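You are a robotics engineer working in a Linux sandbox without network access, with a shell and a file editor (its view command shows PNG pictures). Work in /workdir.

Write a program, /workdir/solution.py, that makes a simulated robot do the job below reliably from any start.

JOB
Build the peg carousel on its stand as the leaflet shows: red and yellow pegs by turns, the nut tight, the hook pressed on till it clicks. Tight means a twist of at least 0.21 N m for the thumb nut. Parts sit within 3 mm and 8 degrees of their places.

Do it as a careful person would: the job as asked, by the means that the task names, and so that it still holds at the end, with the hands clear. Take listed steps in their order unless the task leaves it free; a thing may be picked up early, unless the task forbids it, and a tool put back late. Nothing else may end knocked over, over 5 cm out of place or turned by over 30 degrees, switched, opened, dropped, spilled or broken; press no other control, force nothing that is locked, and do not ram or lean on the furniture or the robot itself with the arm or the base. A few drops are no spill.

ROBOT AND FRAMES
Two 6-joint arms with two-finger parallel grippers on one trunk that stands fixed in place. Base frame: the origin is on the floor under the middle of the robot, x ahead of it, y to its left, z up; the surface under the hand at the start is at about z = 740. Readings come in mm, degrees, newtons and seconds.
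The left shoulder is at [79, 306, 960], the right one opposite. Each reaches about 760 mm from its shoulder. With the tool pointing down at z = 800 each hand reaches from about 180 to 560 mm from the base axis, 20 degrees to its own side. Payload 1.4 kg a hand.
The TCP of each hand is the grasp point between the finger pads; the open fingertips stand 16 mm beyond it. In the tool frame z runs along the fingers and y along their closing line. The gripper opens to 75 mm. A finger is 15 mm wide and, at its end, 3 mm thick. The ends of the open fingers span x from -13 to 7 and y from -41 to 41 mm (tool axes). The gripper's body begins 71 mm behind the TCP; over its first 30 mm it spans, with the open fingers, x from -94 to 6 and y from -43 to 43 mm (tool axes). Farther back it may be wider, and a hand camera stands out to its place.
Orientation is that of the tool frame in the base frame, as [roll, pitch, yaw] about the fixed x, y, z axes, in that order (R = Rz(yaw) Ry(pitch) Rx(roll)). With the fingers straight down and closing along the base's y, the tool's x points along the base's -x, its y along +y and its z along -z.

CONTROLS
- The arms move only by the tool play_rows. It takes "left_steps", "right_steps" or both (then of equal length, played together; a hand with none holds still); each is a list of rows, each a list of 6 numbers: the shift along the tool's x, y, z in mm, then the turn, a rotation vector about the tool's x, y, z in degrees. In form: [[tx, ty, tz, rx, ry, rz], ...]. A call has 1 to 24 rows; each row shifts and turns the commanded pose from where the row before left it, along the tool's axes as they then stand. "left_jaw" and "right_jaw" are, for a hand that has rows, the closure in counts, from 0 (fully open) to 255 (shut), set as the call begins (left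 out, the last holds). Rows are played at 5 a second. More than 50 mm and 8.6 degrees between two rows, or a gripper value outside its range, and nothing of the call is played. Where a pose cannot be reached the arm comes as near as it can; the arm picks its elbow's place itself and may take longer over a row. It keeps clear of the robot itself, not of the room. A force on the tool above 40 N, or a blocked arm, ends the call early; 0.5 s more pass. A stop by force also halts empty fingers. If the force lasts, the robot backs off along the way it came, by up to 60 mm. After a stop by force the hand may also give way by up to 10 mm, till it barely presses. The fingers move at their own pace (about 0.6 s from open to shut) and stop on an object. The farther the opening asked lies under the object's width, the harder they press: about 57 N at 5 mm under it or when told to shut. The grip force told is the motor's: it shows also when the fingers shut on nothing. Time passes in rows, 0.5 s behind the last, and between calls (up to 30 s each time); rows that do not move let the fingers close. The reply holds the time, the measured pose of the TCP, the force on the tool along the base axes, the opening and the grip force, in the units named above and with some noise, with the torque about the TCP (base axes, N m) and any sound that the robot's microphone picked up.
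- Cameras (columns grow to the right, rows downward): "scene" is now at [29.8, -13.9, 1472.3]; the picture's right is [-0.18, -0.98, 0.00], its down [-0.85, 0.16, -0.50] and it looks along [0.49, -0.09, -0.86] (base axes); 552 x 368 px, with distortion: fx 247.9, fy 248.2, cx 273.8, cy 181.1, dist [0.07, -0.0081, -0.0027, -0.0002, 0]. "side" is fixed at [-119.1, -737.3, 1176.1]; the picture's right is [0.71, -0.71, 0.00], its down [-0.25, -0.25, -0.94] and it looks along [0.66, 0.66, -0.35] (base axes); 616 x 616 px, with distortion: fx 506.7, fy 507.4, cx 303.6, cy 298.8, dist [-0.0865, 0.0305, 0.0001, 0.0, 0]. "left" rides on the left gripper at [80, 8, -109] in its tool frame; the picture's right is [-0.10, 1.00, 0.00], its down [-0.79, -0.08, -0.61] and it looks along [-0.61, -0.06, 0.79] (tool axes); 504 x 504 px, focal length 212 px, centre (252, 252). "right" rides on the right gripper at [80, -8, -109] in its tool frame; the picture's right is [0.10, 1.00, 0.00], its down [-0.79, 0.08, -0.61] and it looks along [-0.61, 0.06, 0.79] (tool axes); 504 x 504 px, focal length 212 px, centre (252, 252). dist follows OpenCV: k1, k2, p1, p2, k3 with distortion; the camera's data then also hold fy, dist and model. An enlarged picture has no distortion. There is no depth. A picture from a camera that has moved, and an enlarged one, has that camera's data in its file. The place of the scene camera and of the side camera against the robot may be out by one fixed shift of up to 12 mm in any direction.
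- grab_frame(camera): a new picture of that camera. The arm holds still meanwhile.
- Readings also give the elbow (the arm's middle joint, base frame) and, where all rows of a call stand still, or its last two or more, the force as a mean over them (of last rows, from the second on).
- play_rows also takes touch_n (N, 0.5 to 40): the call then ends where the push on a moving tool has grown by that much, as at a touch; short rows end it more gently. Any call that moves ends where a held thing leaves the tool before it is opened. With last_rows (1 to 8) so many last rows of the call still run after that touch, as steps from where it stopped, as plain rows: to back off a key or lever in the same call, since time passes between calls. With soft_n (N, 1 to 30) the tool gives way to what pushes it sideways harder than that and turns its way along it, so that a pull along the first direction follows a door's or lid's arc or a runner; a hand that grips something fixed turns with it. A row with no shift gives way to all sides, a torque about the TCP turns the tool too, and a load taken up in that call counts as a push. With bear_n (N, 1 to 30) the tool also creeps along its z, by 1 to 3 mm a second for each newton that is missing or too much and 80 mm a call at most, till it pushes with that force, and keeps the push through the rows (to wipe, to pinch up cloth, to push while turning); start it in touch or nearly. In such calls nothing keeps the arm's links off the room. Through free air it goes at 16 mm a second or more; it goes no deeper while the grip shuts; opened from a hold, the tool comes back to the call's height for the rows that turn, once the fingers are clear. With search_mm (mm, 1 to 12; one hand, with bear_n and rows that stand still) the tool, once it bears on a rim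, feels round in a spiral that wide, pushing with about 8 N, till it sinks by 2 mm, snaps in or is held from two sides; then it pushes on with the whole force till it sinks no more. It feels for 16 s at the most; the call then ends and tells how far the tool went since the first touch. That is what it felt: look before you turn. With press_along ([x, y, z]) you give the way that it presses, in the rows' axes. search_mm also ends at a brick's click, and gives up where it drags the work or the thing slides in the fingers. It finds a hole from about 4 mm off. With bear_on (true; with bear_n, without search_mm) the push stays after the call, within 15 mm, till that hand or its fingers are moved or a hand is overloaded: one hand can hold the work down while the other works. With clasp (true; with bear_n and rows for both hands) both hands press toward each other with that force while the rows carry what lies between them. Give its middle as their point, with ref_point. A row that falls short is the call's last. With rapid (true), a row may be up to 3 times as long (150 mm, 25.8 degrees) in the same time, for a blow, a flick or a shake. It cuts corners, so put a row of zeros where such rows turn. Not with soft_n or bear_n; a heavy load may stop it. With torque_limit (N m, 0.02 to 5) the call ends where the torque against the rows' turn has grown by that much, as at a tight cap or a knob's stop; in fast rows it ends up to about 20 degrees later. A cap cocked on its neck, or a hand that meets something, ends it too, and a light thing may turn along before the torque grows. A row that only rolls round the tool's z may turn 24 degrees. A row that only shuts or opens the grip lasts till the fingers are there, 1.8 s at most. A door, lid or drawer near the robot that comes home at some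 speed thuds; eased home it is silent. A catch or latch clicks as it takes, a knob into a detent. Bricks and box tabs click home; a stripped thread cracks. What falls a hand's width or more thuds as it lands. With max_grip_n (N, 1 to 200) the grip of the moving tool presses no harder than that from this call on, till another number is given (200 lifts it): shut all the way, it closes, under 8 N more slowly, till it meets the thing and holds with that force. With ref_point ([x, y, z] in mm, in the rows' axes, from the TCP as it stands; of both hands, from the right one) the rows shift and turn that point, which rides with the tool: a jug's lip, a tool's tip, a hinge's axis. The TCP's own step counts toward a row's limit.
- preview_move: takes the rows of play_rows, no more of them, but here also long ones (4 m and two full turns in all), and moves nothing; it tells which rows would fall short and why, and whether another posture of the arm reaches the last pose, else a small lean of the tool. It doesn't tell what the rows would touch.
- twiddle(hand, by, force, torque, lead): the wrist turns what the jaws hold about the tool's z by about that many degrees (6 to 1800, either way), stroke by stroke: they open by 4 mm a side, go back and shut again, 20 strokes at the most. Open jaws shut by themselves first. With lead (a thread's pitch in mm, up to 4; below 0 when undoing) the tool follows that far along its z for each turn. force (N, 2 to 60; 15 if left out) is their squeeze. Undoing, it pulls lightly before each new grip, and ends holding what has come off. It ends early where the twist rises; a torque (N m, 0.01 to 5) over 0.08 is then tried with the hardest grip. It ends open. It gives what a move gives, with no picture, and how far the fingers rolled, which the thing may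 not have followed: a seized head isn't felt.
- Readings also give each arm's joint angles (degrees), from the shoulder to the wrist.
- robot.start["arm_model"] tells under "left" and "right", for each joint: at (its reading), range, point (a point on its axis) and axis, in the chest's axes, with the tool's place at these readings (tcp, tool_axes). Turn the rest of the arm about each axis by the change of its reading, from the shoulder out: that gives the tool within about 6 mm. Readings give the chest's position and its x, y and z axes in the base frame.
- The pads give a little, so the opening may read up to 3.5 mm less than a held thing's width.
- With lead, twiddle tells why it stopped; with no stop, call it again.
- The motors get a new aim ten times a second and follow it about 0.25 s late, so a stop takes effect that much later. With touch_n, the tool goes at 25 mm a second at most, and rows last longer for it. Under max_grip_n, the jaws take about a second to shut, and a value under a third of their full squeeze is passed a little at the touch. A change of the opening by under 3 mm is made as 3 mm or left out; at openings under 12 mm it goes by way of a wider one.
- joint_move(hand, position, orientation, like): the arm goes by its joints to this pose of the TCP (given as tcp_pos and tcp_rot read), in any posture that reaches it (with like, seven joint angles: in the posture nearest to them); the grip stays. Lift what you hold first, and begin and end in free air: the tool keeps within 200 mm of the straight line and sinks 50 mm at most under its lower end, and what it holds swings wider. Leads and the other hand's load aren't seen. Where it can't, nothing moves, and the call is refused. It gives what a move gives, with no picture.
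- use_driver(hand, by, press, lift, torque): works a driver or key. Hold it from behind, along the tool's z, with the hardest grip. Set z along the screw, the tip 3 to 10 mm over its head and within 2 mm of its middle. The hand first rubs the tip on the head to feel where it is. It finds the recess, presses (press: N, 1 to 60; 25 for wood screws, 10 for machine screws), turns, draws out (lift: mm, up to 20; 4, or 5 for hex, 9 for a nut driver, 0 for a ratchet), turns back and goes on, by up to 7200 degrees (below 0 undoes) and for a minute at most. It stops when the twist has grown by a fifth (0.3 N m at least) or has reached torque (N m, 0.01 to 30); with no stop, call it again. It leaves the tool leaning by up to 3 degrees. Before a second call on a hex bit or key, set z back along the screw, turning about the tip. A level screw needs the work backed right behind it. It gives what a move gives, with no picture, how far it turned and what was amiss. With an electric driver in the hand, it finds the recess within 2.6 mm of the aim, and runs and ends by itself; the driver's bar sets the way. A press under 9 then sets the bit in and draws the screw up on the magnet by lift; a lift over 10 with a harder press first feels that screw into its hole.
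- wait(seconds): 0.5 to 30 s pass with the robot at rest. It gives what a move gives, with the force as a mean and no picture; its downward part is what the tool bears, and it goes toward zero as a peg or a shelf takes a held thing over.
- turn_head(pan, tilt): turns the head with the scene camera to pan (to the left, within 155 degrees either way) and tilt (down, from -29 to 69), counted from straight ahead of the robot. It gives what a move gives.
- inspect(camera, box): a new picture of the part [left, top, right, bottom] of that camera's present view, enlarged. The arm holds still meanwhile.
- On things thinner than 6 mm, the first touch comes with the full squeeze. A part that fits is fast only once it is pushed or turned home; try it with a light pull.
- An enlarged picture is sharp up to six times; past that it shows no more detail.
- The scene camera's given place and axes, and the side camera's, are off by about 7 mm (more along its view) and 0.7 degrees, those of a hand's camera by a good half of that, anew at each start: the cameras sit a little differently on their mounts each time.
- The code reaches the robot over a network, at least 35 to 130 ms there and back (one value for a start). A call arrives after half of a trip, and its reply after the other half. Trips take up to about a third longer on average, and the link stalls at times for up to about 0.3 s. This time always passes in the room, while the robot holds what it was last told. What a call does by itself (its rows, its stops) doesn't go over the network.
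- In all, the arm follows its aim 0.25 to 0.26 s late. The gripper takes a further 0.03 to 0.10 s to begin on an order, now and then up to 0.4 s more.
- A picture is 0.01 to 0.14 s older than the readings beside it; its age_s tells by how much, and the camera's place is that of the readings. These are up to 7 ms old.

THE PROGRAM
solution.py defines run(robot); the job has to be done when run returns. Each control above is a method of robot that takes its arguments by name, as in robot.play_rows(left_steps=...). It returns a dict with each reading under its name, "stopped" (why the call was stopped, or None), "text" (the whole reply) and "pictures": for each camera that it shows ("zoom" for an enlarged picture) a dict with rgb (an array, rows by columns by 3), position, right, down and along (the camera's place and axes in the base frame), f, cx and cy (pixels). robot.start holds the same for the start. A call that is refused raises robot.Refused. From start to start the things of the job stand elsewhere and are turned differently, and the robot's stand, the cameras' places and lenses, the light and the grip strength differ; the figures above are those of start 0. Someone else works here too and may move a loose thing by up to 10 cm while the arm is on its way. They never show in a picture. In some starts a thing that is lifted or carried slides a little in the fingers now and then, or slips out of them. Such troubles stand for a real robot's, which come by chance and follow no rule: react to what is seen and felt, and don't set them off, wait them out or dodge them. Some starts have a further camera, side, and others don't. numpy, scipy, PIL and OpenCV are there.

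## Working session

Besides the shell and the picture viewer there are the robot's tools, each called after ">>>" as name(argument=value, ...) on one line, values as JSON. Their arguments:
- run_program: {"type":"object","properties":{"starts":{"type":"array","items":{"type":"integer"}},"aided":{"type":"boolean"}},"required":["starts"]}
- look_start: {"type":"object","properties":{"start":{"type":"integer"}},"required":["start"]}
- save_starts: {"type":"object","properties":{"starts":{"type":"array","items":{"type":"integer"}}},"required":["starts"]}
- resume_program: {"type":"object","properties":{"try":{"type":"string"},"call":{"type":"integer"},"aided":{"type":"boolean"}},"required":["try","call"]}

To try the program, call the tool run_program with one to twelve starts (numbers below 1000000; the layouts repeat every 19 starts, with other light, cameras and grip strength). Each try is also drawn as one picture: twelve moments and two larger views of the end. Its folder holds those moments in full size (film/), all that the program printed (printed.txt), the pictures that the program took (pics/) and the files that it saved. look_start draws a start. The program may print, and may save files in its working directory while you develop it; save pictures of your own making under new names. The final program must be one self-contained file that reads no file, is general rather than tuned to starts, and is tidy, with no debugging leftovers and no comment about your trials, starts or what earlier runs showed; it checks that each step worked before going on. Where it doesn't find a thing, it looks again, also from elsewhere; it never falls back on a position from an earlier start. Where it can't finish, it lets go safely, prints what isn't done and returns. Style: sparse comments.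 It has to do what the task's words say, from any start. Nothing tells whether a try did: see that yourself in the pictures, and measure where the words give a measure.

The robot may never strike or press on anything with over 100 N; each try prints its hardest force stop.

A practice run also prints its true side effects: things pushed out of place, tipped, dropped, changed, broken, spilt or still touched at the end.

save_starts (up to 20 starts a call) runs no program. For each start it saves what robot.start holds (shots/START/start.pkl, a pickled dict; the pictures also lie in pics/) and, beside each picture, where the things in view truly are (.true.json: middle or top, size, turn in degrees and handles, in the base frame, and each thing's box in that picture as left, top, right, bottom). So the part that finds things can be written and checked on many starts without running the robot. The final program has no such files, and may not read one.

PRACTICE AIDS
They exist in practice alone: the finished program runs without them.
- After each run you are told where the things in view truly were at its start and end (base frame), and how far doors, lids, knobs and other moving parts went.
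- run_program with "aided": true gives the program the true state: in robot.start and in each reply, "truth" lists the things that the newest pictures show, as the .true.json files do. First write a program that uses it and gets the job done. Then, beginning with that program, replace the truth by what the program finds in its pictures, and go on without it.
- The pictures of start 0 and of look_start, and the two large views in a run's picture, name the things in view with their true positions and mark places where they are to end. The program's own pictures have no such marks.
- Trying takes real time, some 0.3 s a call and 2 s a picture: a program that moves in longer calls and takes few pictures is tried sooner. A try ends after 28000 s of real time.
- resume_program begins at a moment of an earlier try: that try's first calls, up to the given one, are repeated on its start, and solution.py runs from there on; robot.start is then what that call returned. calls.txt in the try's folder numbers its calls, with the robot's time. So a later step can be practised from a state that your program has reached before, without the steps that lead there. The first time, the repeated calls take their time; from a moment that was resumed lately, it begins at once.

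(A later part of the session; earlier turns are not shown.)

```bash
cd /workdir; awk '$1>=1130 && $1<=1890' runs/034_start95/out.txt | grep -E " plan|replan|TROUBLE|grip |poor|enter|sits|!!|held back|down|survey" | cut -c1-190 | head -80
```

```text
1140 1769s grip width 16.1 of 17.0 [ 3.88 -0.26  2.35  0.3  -0.27 -0.25] 
1143 1772s plan red held  right fit 0.4 cpu 0.0 
1157 1792s enter ('red', 270) left 0.8 q2 65 [0.99 0.15] [-0.76  0.15 -0.82] [-0.85 -1.25 42.1 ] [-0.35 -1.65 41.95  0.05  0.1  -0.39] [0.  0.3 1.9] 
1158 1796s down [-0.17  0.19  5.14 -0.03 -0.1   0.12] [-0.3 -0.6  0.7] 
1162 1799s sits ('red', 270) 0.98 [-0.07 -0.19 -0.38  0.28  0.18 -0.89]  [v337] [v338]
1162 1799s plan red [ -55. -270.   38.]  right pass 6.8 cpu 1.2 
1173 1824s grip width 20.0 of 21.0 [-0.7  -1.57 -2.85  0.41  0.34  0.26] 
1176 1828s plan red held  right pass 6.3 cpu 0.6 
1191 1858s grip width 9.4 of 10.0 [-0.04 -0.94 -0.11  0.21  0.04  0.04] 
1196 1870s plan red held  left pass 6.5 cpu 0.6 
1213 1897s grip width 9.2 of 10.0 [-0.05  0.01 -0.17  0.07  0.2   0.06] 
1218 1908s plan red held  right pass 3.2 cpu 0.3 
1234 1935s grip width 16.3 of 17.0 [-0.28 -0.04 -0.41  0.03  0.06  0.  ] 
1239 1949s plan red held  left fit 1.3 cpu 0.0 
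1251 1972s !! play_rows stopped in row 1 (left hand): the arm was blocked; the commanded pose is now the measured one [] 
1253 1974s TROUBLE the left hand stopped short: stopped in row 1 (left hand): the arm was blocked; the commanded pose is now the measured one  
1254 1976s plan red held aside left take inf cpu 0.2 
1273 2001s survey [('red', [-117.0, 324.0, 14.0], 1)]  [v368]
1282 2001s survey [('red', [-117.0, 325.0, 14.0], 1)]  [v369]
1282 2001s plan red [-117.  325.   14.]  left fit 3.0 cpu 0.3 
1287 2013s replan 12.4 22.6 0.008600936093961425 [ 0.  0. 30.] 
1287 2013s plan red [-118.  325.   13.]  left pass 7.4 cpu 1.0 
1297 2028s grip width 16.3 of 17.0 [-0.94  0.14 -0.1   0.3   1.21  0.42] 
1300 2031s plan red held  left pass 7.0 cpu 0.5 
1315 2056s grip width 9.2 of 10.0 [ 1.93  0.36  2.36  0.3  -0.36 -0.27] 
1320 2066s plan red held  right pass 4.4 cpu 0.4 
1334 2084s grip width 16.1 of 17.0 [-1.15  0.52 -1.28  0.07  0.39  0.03] 
1339 2096s plan red held  left fit 2.7 cpu 0.3 
1369 2135s enter ('red', 30) left 2.7 q2 25 [ 0.88 -0.48] [-1.66 -0.17 -3.29] [ 4.   -0.33 40.23] [ 6.07 -3.97 38.72 -1.89 -1.74 -3.08] [ 4.1 -2.   0. ] 
1373 2145s !! play_rows stopped in row 3 (left hand): the arm was blocked; the commanded pose is now the measured one [] 
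1375 2147s TROUBLE the left hand stopped short: stopped in row 3 (left hand): the arm was blocked; the commanded pose is now the measured one  
1375 2147s plan red held aside left stop 9.3 cpu 0.3 
1395 2176s survey [('red', [-120.0, 149.0, 14.0], 0)]  [v399]
1395 2176s plan red [-120.  149.   14.]  left fit 4.2 cpu 0.9 
1409 2199s grip width 16.1 of 17.0 [-0.66  0.89  0.55  0.53  0.96 -0.13] 
1412 2202s plan red held  left fit 3.6 cpu 0.3 
1429 2227s enter ('red', 30) left 0.2 q2 34 [ 0.88 -0.48] [-0.1  -0.05  0.28] [ 0.28 -0.56 46.25] [-0.88  2.13 45.12 -0.11 -0.32  1.04] [-10.8   3.3   1.4] 
1432 2232s down [ 6.07 -4.56 15.85 -0.14 -0.41 -0.63] [ 6.6 -1.7 -0.2] 
1437 2244s !! play_rows stopped in row 1 (left hand): the arm was blocked; the commanded pose is now the measured one [] 
1439 2246s TROUBLE the left hand stopped short: stopped in row 1 (left hand): the arm was blocked; the commanded pose is now the measured one  
1440 2248s plan red held aside left stop 9.0 cpu 0.3 
1460 2277s survey [('red', [-81.0, 120.0, 14.0], 1)]  [v417]
1460 2277s plan red [-81. 120.  14.]  left fit 5.6 cpu 0.7 
1472 2298s grip width 16.3 of 17.0 [ 0.91 -1.93  0.71 -0.14  0.67 -0.59] 
1475 2300s plan red held  left fit 5.4 cpu 0.3 
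1485 2320s poor grip (np.float64(1.6952576910631099), np.float64(4.320125710599297)) [6.55] [-16.06] 
1486 2323s plan red held  left pass 10.8 cpu 0.6 
1501 2364s plan red held  left stop 9.4 cpu 0.5 
1509 2382s plan red [-149.  154.   14.]  left fit 6.8 cpu 0.9 
1513 2386s replan 37.6 84.1 inf [0. 0. 0.] 
1513 2386s plan red [-112.  186.   32.]  left stop 10.1 cpu 1.2 
1516 2394s replan 20.4 89.0 inf [0. 0. 0.] 
1516 2394s plan red [-106.  189.   13.]  left stop 8.7 cpu 0.9 
1527 2419s grip width 16.3 of 17.0 [ 1.5  -1.42  2.   -0.8  -0.19 -0.38] 
1530 2422s plan red held  left stop 8.4 cpu 0.2 
1536 2431s plan red [-85. 365.  14.]  left stop 8.7 cpu 0.3 
1548 2445s grip width 16.3 of 17.0 [ 0.04 -0.84  1.66  0.86  0.74 -0.21] 
1551 2448s plan red held  left stop 8.7 cpu 0.2 
1557 2456s plan red [-102.  352.   14.]  left stop 9.0 cpu 0.4 
1568 2468s grip width 16.3 of 17.0 [-0.25  0.12 -0.01  0.82  1.63 -0.1 ] 
1571 2471s plan red held  left stop 9.0 cpu 0.2 
1577 2478s plan red [-102.  352.   14.]  left stop 9.2 cpu 0.5 
1589 2492s grip width 16.3 of 17.0 [0.08 0.22 0.65 0.6  0.93 0.1 ] 
1592 2495s plan red held  left stop 9.1 cpu 0.4 
1598 2504s plan red [-131.  336.   14.]  left stop 9.4 cpu 0.5 
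1609 2517s grip width 16.3 of 17.0 [-2.09  0.29 -0.    0.9   0.68  0.16] 
1612 2520s plan red held  left stop 9.4 cpu 0.4 
1618 2528s plan red [-131.  336.   14.]  left stop 9.7 cpu 0.4 
1632 2544s grip width 16.3 of 17.0 [-0.38 -0.53  0.13  0.56  0.87 -0.07] 
1635 2547s plan red held  left stop 9.6 cpu 0.3 
1641 2555s plan red [-131.  336.   14.]  left stop 9.9 cpu 0.4 
1652 2568s grip width 16.6 of 17.0 [-1.33 -1.    0.01  0.48  1.24 -0.06] 
1655 2571s plan red held  left stop 9.9 cpu 0.3 
1661 2580s plan red [-131.  336.   14.]  left stop 10.2 cpu 0.4 
1671 2592s grip width 16.3 of 17.0 [ 3.72  0.09  2.04  0.95 -0.37  0.3 ] 
1674 2594s plan red held  left stop 10.2 cpu 0.3 
1680 2603s plan red [-131.  336.   14.]  left stop 10.4 cpu 0.6 
1689 2614s grip width 16.3 of 17.0 [3.63 0.51 0.06 0.27 0.4  0.34] 
1692 2617s plan red held  left pass 10.4 cpu 0.5 
1706 2644s grip width 9.4 of 10.0 [ 0.04  0.01 -0.21 -0.05  0.05  0.02] 
```

```bash
cd /workdir; awk '$1>=295 && $1<=590' runs/034_start77/out.txt | grep -E " plan|replan|TROUBLE|grip |poor|enter|sits|!!|held |down|examine" | cut -c1-200 | head -70
```

```text
296 526s held arm ['0.70', '0.54'] [-1.99 -0.43 -1.33 -0.14 -2.1   0.17] 0.73 1.0 0.66 1.0  [v086] [v087]
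296 526s enter ('arm', 90) left 0.3 q2 52 [ 0.82 -0.57] [ 0.14 -0.04  0.39] [3.91 2.29 5.94] [ 3.99  0.45 10.12 -1.14 -0.84 -0.21] [-6.   3.7  3.8] 
299 529s held arm ['0.75'] [ 1.01 -0.68  1.92  0.4   0.3  -0.18] 0.78 1.0 0.72 1.0  [v088] [v089]
312 541s held arm ['0.72', '0.53'] [-1.22  0.86 -1.91  0.05 -2.98 -0.01] 0.78 1.0 0.65 1.0  [v090] [v091]
312 541s enter ('arm', 90) left 0.6 q2 51 [ 0.82 -0.57] [ 0.13 -0.25 -0.74] [3.01 3.96 5.22] [ 3.95  2.48 10.3  -1.94 -0.52 -0.  ] [-10.2   5.    2.2] 
315 544s held arm ['0.74', '0.58'] [ 1.45 -0.71  2.3   0.49  0.15 -0.3 ] 0.80 1.0 0.68 1.0  [v092] [v093]
324 554s held arm ['0.73', '0.57'] [-1.88  0.16 -0.36  0.1  -0.93 -0.09] 0.81 1.0 0.66 1.0  [v094] [v095]
324 554s enter ('arm', 90) left 1.0 q2 48 [ 0.83 -0.56] [ 0.82 -0.33  0.71] [ 0.12  2.48 -2.32] [-0.12  0.49 -0.19  0.07  0.42  0.38] [-10.8   6.4   1.9] 
325 557s down [ 0.28 -0.09 -0.41 -0.13 -0.68  0.04] [ 9.9 -4.8  1.9] 
329 560s sits ('arm', 90) 0.78 [-2.26  0.13 -0.06 -0.32  3.31  1.97]  [v096] [v097]
329 560s TROUBLE a arm does not sit  
342 577s plan arm [39. 83.  7.]  left stop 4.4 cpu 1.0 
348 603s examine arm mean -0.87 sup 0.00 0 [ 0.19 -0.05 -0.01  0.02  0.02  0.32]  [v100]
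352 614s examine arm mean 0.54 sup 0.43 29 [-44.82  -8.47  59.67  -2.76   1.85   0.73]  [v102]
352 614s TROUBLE a arm is not where it was  
363 626s plan arm [ -4. 364.   7.]  left pass 4.0 cpu 1.1 
363 626s plan arm [121. 263.  19.]  left pass 4.8 cpu 1.2 
363 626s plan arm [31. 81. 13.]  left take inf cpu 0.4 
367 649s examine arm mean 0.91 sup 0.88 0 [-2.24  1.05 -0.94 -0.85  0.25  0.11]  [v105]
373 657s grip width 6.2 of 8.0 [ 3.55  0.73  0.82 -0.02 -0.74  0.31] 
376 660s held arm ['0.81'] [0.3  0.88 0.62 0.26 0.46 0.24] 0.81 1.0  [v107]
376 660s plan arm held  left pass 2.9 cpu 0.4 
379 664s held arm ['0.67', '0.55'] [ 0.02 -0.04 -0.17 -0.02 -0.32  0.  ] 0.67 1.0  [v109]
391 685s grip width 11.1 of 12.0 [ 0.25 -0.41  0.88  0.13  0.01 -0.18] 
395 694s held arm ['0.85'] [-0.38 -0.08  0.13  0.09 -0.19 -0.1 ] 0.85 1.0  [v113]
395 694s plan arm held  right fit 0.6 cpu 0.0 
397 698s held arm ['0.82'] [-0.2   0.01 -0.26 -0.19  0.28  0.1 ] 0.82 1.0  [v114]
404 708s held arm ['0.76', '0.50'] [-0.29 -0.14  0.09  0.06  0.13 -0.04] 0.53 1.0 0.98 1.0  [v117] [v118]
417 721s held back [ 2.55  0.8   8.46  0.37 -1.   -0.04] 
420 722s held arm ['0.77', '0.52'] [ 0.52  0.07  0.52  0.33  0.07 -0.04] 0.65 1.0 0.89 1.0  [v119] [v120]
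436 738s held arm ['0.71', '0.51'] [-0.98  0.07 -2.31  0.2   1.64 -0.03] 0.53 1.0 0.89 1.0  [v121] [v122]
436 738s enter ('arm', 90) left 5.7 q2 45 [0.87 0.49] [2.63 1.04 6.87] [ 2.4   1.62 18.8 ] [ 2.51  0.74 22.19 -1.32 -0.66  0.21] [-6.9 -3.   6.9] 
439 741s held arm ['0.72', '0.52'] [ 0.51 -0.07  1.01 -0.07  0.07  0.03] 0.51 1.0 0.92 1.0  [v123] [v124]
452 754s held back [ 4.11  2.19  8.27  0.49 -0.94  0.09] 
455 756s held arm ['0.78', '0.53'] [-0.54  0.32  0.75  0.32 -0.09 -0.11] 0.66 1.0 0.89 1.0  [v125] [v126]
471 772s held arm ['0.72', '0.46'] [-0.46  0.28 -2.54 -0.11  2.39  0.05] 0.55 1.0 0.90 1.0  [v127] [v128]
471 772s enter ('arm', 90) left 5.6 q2 46 [0.87 0.49] [1.57 1.37 6.72] [ 3.57  2.1  18.63] [ 3.34  0.64 22.39 -1.98 -0.61  0.39] [-12.2  -5.4   5.8] 
474 775s held arm ['0.73', '0.49'] [ 0.07 -0.24  2.03 -0.12 -0.2   0.14] 0.58 1.0 0.89 1.0  [v129] [v130]
490 791s held arm ['0.68', '0.51'] [ 0.    0.03 -2.18 -0.63  1.26  0.38] 0.52 1.0 0.84 1.0  [v131] [v132]
490 791s enter ('arm', 90) left 5.9 q2 51 [0.87 0.49] [2.69 1.37 7.11] [ 2.02  1.5  19.58] [ 0.95 -0.27 22.19 -1.    0.17 -0.04] [-7.7 -3.9  6.6] 
493 794s held arm ['0.77', '0.50'] [ 0.16  0.12  2.45  0.39 -0.31 -0.28] 0.64 1.0 0.90 1.0  [v133] [v134]
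511 812s held arm ['0.69', '0.45'] [-0.97 -0.12 -2.07  0.11  1.57 -0.08] 0.58 1.0 0.81 1.0  [v135] [v136]
511 812s enter ('arm', 90) left 5.2 q2 51 [0.87 0.49] [2.15 1.33 6.22] [ 3.57  2.17 19.  ] [ 4.24  0.94 22.11 -1.16 -0.91  0.32] [-4.6 -2.6  8.2] 
514 815s held arm ['0.71', '0.47'] [ 0.83  0.17  1.83  0.02  0.09 -0.01] 0.55 1.0 0.88 1.0  [v137] [v138]
530 831s held arm ['0.71', '0.45'] [-1.22 -0.18 -2.02 -0.02  1.62 -0.02] 0.58 1.0 0.84 1.0  [v139] [v140]
530 831s enter ('arm', 90) left 5.5 q2 54 [0.87 0.49] [1.99 1.11 6.66] [ 3.9   2.21 19.  ] [ 3.78  1.98 22.21 -1.1  -0.99  0.33] [-5.2 -3.1  7.6] 
531 834s TROUBLE a arm does not go in  
531 834s plan arm held aside right stop 3.7 cpu 0.7 
536 847s held arm ['0.87'] [ 1.23 -0.32  1.46 -0.37 -0.04  0.39] 0.87 1.0  [v142]
550 860s plan arm [34. 82. 13.]  left stop 5.6 cpu 1.2 
555 889s examine arm mean -0.93 sup 0.03 0 [ 3.31 -1.57 -0.73  0.23  0.33  1.45]  [v145]
558 896s examine arm mean 0.58 sup 0.30 31 [-31.31  -4.49  23.48  15.65   7.79  10.02]  [v147]
558 896s TROUBLE a arm is not where it was  
569 909s plan arm [34. 82. 14.]  left pass 5.9 cpu 1.8 
573 935s examine arm mean 0.65 sup 0.85 3 [-36.11  -3.54  53.04   2.22   6.92   5.38]  [v150]
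573 935s replan 67.8 9.0 0.0 [ 0.  0. 30.] 
573 935s plan arm [-2. 78. 67.]  left fit 0.9 cpu 3.9 
579 963s examine arm mean 0.52 sup 0.64 0 [ 0.31 -0.44 -0.54  2.3  -2.22 -5.17]  [v152]
587 978s grip width 11.3 of 12.0 [ 3.8  -0.55  1.11  0.02 -0.77  0.26] 
590 980s held arm ['0.56', '0.54', '0.47'] [ 2.28  0.09  1.26 -0.18  3.32 -0.09] 0.56 1.0  [v155]
590 980s plan arm held  left fit 0.5 cpu 0.0 
```

```bash
cd /workdir; ls; ls src dev | head -100; wc -l src/*.py; cat dev/final.sh; tail -5 dev/fuzz1.txt; ps aux | grep p7.py | head
```

```text
__pycache__
dev
pics
runs
sheet.py
shots
solution.py
src
start0
dev:
b_solid_old.py
bp.py
c.py
c2.py
ctx.sh
e1.py
e2.py
e_body.py
e_ik.py
ends.py
exp1.py
exp10.py
exp11.py
exp12.py
exp2.py
exp3.py
exp4.py
exp5.py
exp6.py
exp7.py
exp8.py
exp9.py
f1.py
f2.py
final.sh
full.py
fuzz1.txt
g1.pkl
g1.py
g2.py
g3.py
g4.py
g5.py
g6.py
geo.py
k0.py
l5.py
lib.py
loc_006_start0.pkl
loc_006_start1.pkl
loc_006_start4.pkl
mk.sh
mont.py
p1.py
p2.py
p3.py
p4.py
p5.py
p6.py
p7.py
plot.py
q1.py
q10.py
q11.py
q12.py
q13.py
q14.py
q15.py
q16.py
q17.py
q18.py
q19.py
q2.py
q20.py
q21.py
q22.py
q23.py
q3.py
q4.py
q5.py
q6.py
q7.py
q8.py
q9.py
r1.py
r1_0.pkl
r1_1.pkl
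r2.py
r3.py
r4.py
r5.py
r5_0.pkl
r5_1.pkl
r6.py
r7.py
rt.py
s1.py
s2.py
s3.py
s4.py
s5.py
src_022
src_024
src_026
src_029
src_030
src_031
src_031b
src_032
   178 src/a_math.py
   127 src/b_solid.py
    89 src/c_model.py
   300 src/d_vision.py
   203 src/e_arm.py
   340 src/f_find.py
   148 src/g_room.py
   130 src/h_plan.py
   422 src/h_route.py
   511 src/i_see.py
   324 src/j_skill.py
   223 src/k_fasten.py
   203 src/l_job.py
    11 src/m_run.py
  3209 total
#!/bin/bash
cd /workdir; cat src/[a-m]_*.py | grep -v '#DBG$' | sed 's/^#FIN//' > solution.py; python3 -m py_compile solution.py; wc -l solution.py
23 L4 OK 155s ['red', 'yel', 'yel', 'arm']  |yelR2.9H |yelR3.0H |yelR3.2H |nutR4.4S |armL1.4F11 |armL3.0S |armL1.3F1 |armL0.5F3 |armL1.4F9 |armL2.5S |armR0.3F7 |armL4.8?S |armL0.5F5 |covR0.7F0 |nutL2.0F0 |hooR4.2PF0 |yelR0.4F7 |redR0.8F9 |yelL1.9F3 |redR1.6F5 |redR3.8PF1 |DRAGyellow |yelR7.0PS |yelL3.2PF11
24 L5 OK 81s ['hoo', 'yel', 'arm']  |armL0.1F11 |armL1.9S |armL0.4F1 |armL0.3F9 |armL0.5F3 |armL3.4PF7 |armL3.4F5 |covR1.1F0 |nutL2.2F0 |hooR2.5PF0 |yelL0.3F7 |yelL0.5F3 |redL0.3F5 |redR1.0F9 |redR5.3H |redL1.6F1 |yelR7.6PS |yelL3.1PF11
25 L6 OK 52s ['arm', 'yel', 'red', 'arm']  |armL3.1S |armL1.2F11 |armL2.2F1 |armL0.8F3 |armL3.1PF9 |armL3.4PF7 |armL6.1?PPF5 |covR0.9F0 |nutR3.3F0 |hooR2.8PF0 |redR0.8F9 |redL1.0F1 |yelR2.8PF7 |yelR3.2F11 |yelL2.3F3 |redR1.5F5
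26 L7 OK 72s ['arm', 'arm', 'nut']  |armL3.4S |redR3.5H |armL1.2F11 |armL2.3F1 |armL1.8F9 |armL2.6F3 |armL4.0PF7 |armL5.0?S |armL0.3F5 |covR0.9F0 |nutR3.1F0 |hooR3.2PF0 |yelR0.4F7 |redR0.7F9 |yelL2.3F3 |redR1.5F5 |redL2.0F1 |yelR5.0PPF11
27 L8 OK 114s ['red', 'nut', 'arm', 'arm']  |armL4.9?S |armL5.7?PF11 |armL3.4S |armR1.1F1 |armR0.9F3 |armL2.0S |armR0.4F9 |armL2.2S |armR0.2F7 |armL2.7S |armR0.3F5 |covR1.1F0 |nutR3.2F0 |hooR2.0F0 |redR3.2S |redL1.1F1 |redR3.1S |redR1.5F5 |yelR0.7F7 |redR0.8F9 |yelR1.8F3 |yelR6.1H |yelR1.9F11
agent     4738  0.0  0.0   4320  2696 ?        S    21:45   0:00 grep p7.py
```

```bash
cd /workdir; grep -c OK dev/fuzz1.txt; grep -v " OK " dev/fuzz1.txt | cut -c1-200; kill 4195; cat src/l_job.py src/m_run.py
```

```text
24
load 4.338465690612793 {'arm': 10278, 'red': 1969, 'cover': 2565, 'nut': 4992, 'hook': 4932, 'yellow': 1969} {'arm': 586, 'red': 464, 'yellow': 464, 'cover': 978, 'nut': 247, 'hook': 739} 5303
6 L6 FAIL 809s ['yel', 'arm', 'nut', 'arm']  |armL3.2S |armL1.2F11 |armL2.2F1 |armL0.8F3 |armL3.9PF9 |armL4.8PF7 |armL6.1?PPF5 |covR0.9F0 |DRAGnut |DRAGnut |DRAGnut TROUBLE a nut is out of reach[('nut
13 L13 FAIL 866s ['nut', 'hoo', 'red', 'yel']  |redR8.4S |armL0.9F1 |armL1.4F11 |armL1.2F3 |armL1.9F9 |armL3.8S |armL0.4F5 |armL5.0?S |armL0.4F7 |covR0.9F0 |DRAGnut TROUBLE a nut is out of reach[('nut


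# ---------------------------------------------------------------- the job

class Builder(Fitter):
    """Decides what to do next, till the carousel stands."""

    def open_places(self, kinds):
        filled = [p.place for p in self.world.parts]
        return [place for kind in kinds for place in PLACES[kind] if place not in filled]

    def seats(self, part):
        """The open seats for a part. The far arms go in first, as the near ones would be in the hand's way."""
        places = self.open_places([part.kind])
        if part.kind == 'arm':
            places = [p for p in places if abs(wrap(p[1])) == min(abs(wrap(a)) for _, a in places)]
        return [(place, T) for place in places for T in PLACES[part.kind][place]]

    def plan(self, part, aside=False, holder=None):
        goals = np.array([self.seat(*seat) for seat in self.seats(part)])
        t = time.process_time()  #DBG
        leg = Route(self.planner, part, goals, holder).first_leg(aside)
        note('plan', part.kind, 'held' if holder else part.centre.round(), 'aside' * aside, leg.hand, leg.action, '%.1f' % leg.cost, 'cpu %.1f' % (time.process_time() - t))  #DBG
        return leg

    def lay(self, arm, target):
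        """Put the held part on the mat or hang it in the rack. Returns whether it was let go."""
        if arm.held.kind in PEGS and hanging(target):
            drop = target[2, 3] - RACK_TOP
            return self.fit(arm, None, shifted(target, -drop * EZ), drop)
        return self.put_down(arm, target)

    def move(self, part, leg, aside=False):
        """Take a part up and bring it to its place, or to a spot from where it gets there more easily."""
        if not self.pick(part, leg):
            return
        arm, self.world.slack = self.arms[leg.hand], min(part.moves // 4, 2)
        for _ in range(7):
            leg = self.plan(part, aside, arm)
            if leg.cost == NEVER or leg.action == 'take':
                break
            if leg.action == 'pass':
                arm = self.hand_over(arm, leg)
            elif self.lay(arm, leg.target) if leg.action == 'stop' else self.fit(arm, *self.seats(part)[leg.target], leg.detail):
                return
        raise Trouble(f'no way on with a {part.kind}')

    def perched(self, part):
        """Whether a part may fall: a peg that hangs by a corner of its head on the rack, or what teeters on the mat's rim."""
        x, y, z = part.centre
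        if part.kind in PEGS and 29 < z < 46 and by_rack(part.centre, 27 if z > 34.5 else 21.5):
            return min(abs(x - slot) for slot in RACK_X) > 8
        inside = min(x - MAT_X[0], MAT_X[1] - x, MAT_Y[1] - abs(y))
        return part.kind != 'cover' and inside < 4 and 7 < z < 20 and apply(part.T, part.shape.corners)[:, 2].min() > TABLE_Z + 2

    def shut_in(self, part):
        """Whether the growing carousel would make a part hard to get at."""
        if np.hypot(*part.centre[:2]) > 260:
            return False
        cloud = self.world.cloud(part)
        now, later = (self.planner.takes(part, near).min() for near in (cloud, np.r_[cloud, CAROUSELS[part.kind]]))
        return later > (now + 0.5 if part.kind == 'arm' else max(now + 1.0, 3.2))

    def make_room(self):
        """Move a part that is badly off where it is. Returns whether there was one."""
        loose = sorted((p for p in self.world.loose() if p.moves < 3), key=lambda p: p.centre[0])
        for part in loose:
            part.shaky |= self.perched(part)
        shaky = [p for p in loose if p.shaky]
        for parts, slack in ((shaky, 0), (shaky, 1), (shaky, 2), (filter(self.shut_in, loose), 0)):
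            self.world.slack = slack
            for part in parts:
                leg = self.plan(part, part.kind != 'arm')
                if leg.cost < NEVER:
                    self.rescues += 1
                    self.move(part, leg, part.kind != 'arm')
                    return True
        return False

    def free(self, part):
        """Help a part that can't be taken: put a neighbour aside or slide it. Returns whether anything was tried."""
        near = [p for p in self.world.loose() if p is not part and np.linalg.norm(p.centre - part.centre) < 170]
        near.sort(key=lambda p: np.linalg.norm(p.centre - part.centre))
        for n, other in enumerate(near[:4]):
            if self.planner.takes(part, self.world.cloud(part, *near[:n + 1])).min() < NEVER:
                leg = self.plan(other, aside=True)
                if leg.cost < NEVER:
                    self.move(other, leg, aside=True)
                    return True
        way = plan_slide(self.planner, part)
        if way:
            self.slide(part, *way)
        return bool(way)

    def step(self):
        """The kinds of part whose turn it is, or None."""
        slack = [p.kind for p in self.world.parts if p.place and p.kind in ('nut', 'hook') and not p.fast]
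        return next((step for step in STEPS if self.open_places(step) or step[0] in slack), None)

    def advance(self, step):
        """Do the next thing for a step."""
        if not self.open_places(step):
            part = next(p for p in self.world.parts if p.kind in step and p.place)
            if part.kind == 'nut':
                return self.tighten(part)
            part.place = None
        if step == STEPS[0] and self.rescues < 14 and self.make_room():
            return
        due = [p for p in self.world.loose() if p.kind in step and self.open_places([p.kind])]
        if not due:
            missing = [kind for kind in step if self.open_places([kind])]
            if not self.search(missing):
                raise Trouble(f'a {missing[0]} part is not found')
            return
        for slack in range(min(min(p.moves for p in due) // 4, 2), 4):
            self.world.slack = slack
            if self.move_easiest(due) or any(self.free(part) for part in due):
                return
        self.world.slack = 0
        for part in due:
            arm = self.peek(part.centre)
            if arm:
                self.examine(arm, part)
        raise Trouble(f'a {due[0].kind} is out of reach')

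    def move_easiest(self, parts):
        """Move one of some parts toward its place. Returns whether there was a way."""
        best = (Leg(), None)
        for part in sorted(parts, key=lambda p: self.planner.takes(p, self.world.cloud(p)).min()):
            best = min(best, (self.plan(part), part), key=lambda b: b[0].cost)
            if best[0].cost < 3.5:
                break
        if best[1]:
            self.move(best[1], best[0])
        return bool(best[1])

    def clear(self):
        """Get the hands free and away from the work."""
        for arm in self.arms.values():
            if arm.held and arm.width < 3:
                arm.held = None
            if arm.held and self.caught(arm.held.kind, arm.load()):
                arm.held.fast = arm.held.kind == 'hook'
                self.release(arm, arm.load(), (arm.held.kind, 0))
            if self.room(arm, arm.q[None])[0] < 10:
                if arm.squeeze > 2 and not arm.held:
                    arm.jaw(min(arm.width + 12, 75))
                for path in self.escapes(arm, arm.q)[:1]:
                    with contextlib.suppress(Trouble):
                        arm.follow(path[1:])
        for arm in self.arms.values():
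            if arm.held:
                leg = self.plan(arm.held, True, arm)
                if not self.lay(arm, leg.target if leg.action == 'stop' else self.planner.lowest(arm)):
                    raise Trouble('a part could not be put down')

    def undone(self):
        if self.world is None:
            return ['nothing is built']
        missing = [f'{len(self.open_places([kind]))} x {kind} not in place' for kind in SHAPES if self.open_places([kind])]
        return missing + [f'{p.kind} not fast' for p in self.world.parts if p.kind in ('nut', 'hook') and p.place and not p.fast]

    def build(self):
        """Work till a look at the whole shows the job done."""
        troubles, troubled, checked = 0, False, STEPS[0]
        for _ in range(200):
            save_state(self)  #DBG
            self.world.slack = 0
            try:
                step = self.step()
                if troubled or (step != checked and step in (STEPS[1], PEGS, None)):
                    self.clear()
                    self.survey()
                    troubled, checked = False, self.step()
                elif step:
                    self.advance(step)
                    self.streak = 0
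                else:
                    return
            except self.mishaps as trouble:  #DBG
                note('TROUBLE', trouble, '' if isinstance(trouble, Trouble) else traceback.format_exc())  #DBG
#FIN            except self.mishaps:
                troubled, troubles, self.streak = True, troubles + 1, self.streak + 1
                if troubles > 40 or self.streak > 14:
                    raise
        raise Trouble('the work does not come to an end')

    def leave(self):
        """Put down what is held and take the hands away, as far as that goes."""
        for _ in range(3 * bool(self.world)):
            with contextlib.suppress(*self.mishaps):
                self.clear()
        for arm in self.arms.values():
            with contextlib.suppress(*self.mishaps):
                if arm.held:
                    self.set_down(arm)
                if self.world:
                    self.park(arm)

    def set_down(self, arm):
        """Lower the held part onto whatever is under it and let go."""
        arm.line(shifted(arm.tool(), -EZ * apply(arm.load(), arm.held.shape.corners)[:, 2].min()), step=4, free=False, touch_n=8)
        self.release(arm, arm.load())


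def run(robot):
    builder = Builder(robot)
    try:
        builder.begin()
        builder.build()
    except builder.mishaps as trouble:
        print('Giving up:', trouble)
        builder.leave()
    print('Not done: ' + ', '.join(builder.undone()) if builder.undone() else 'The carousel is built.')
```

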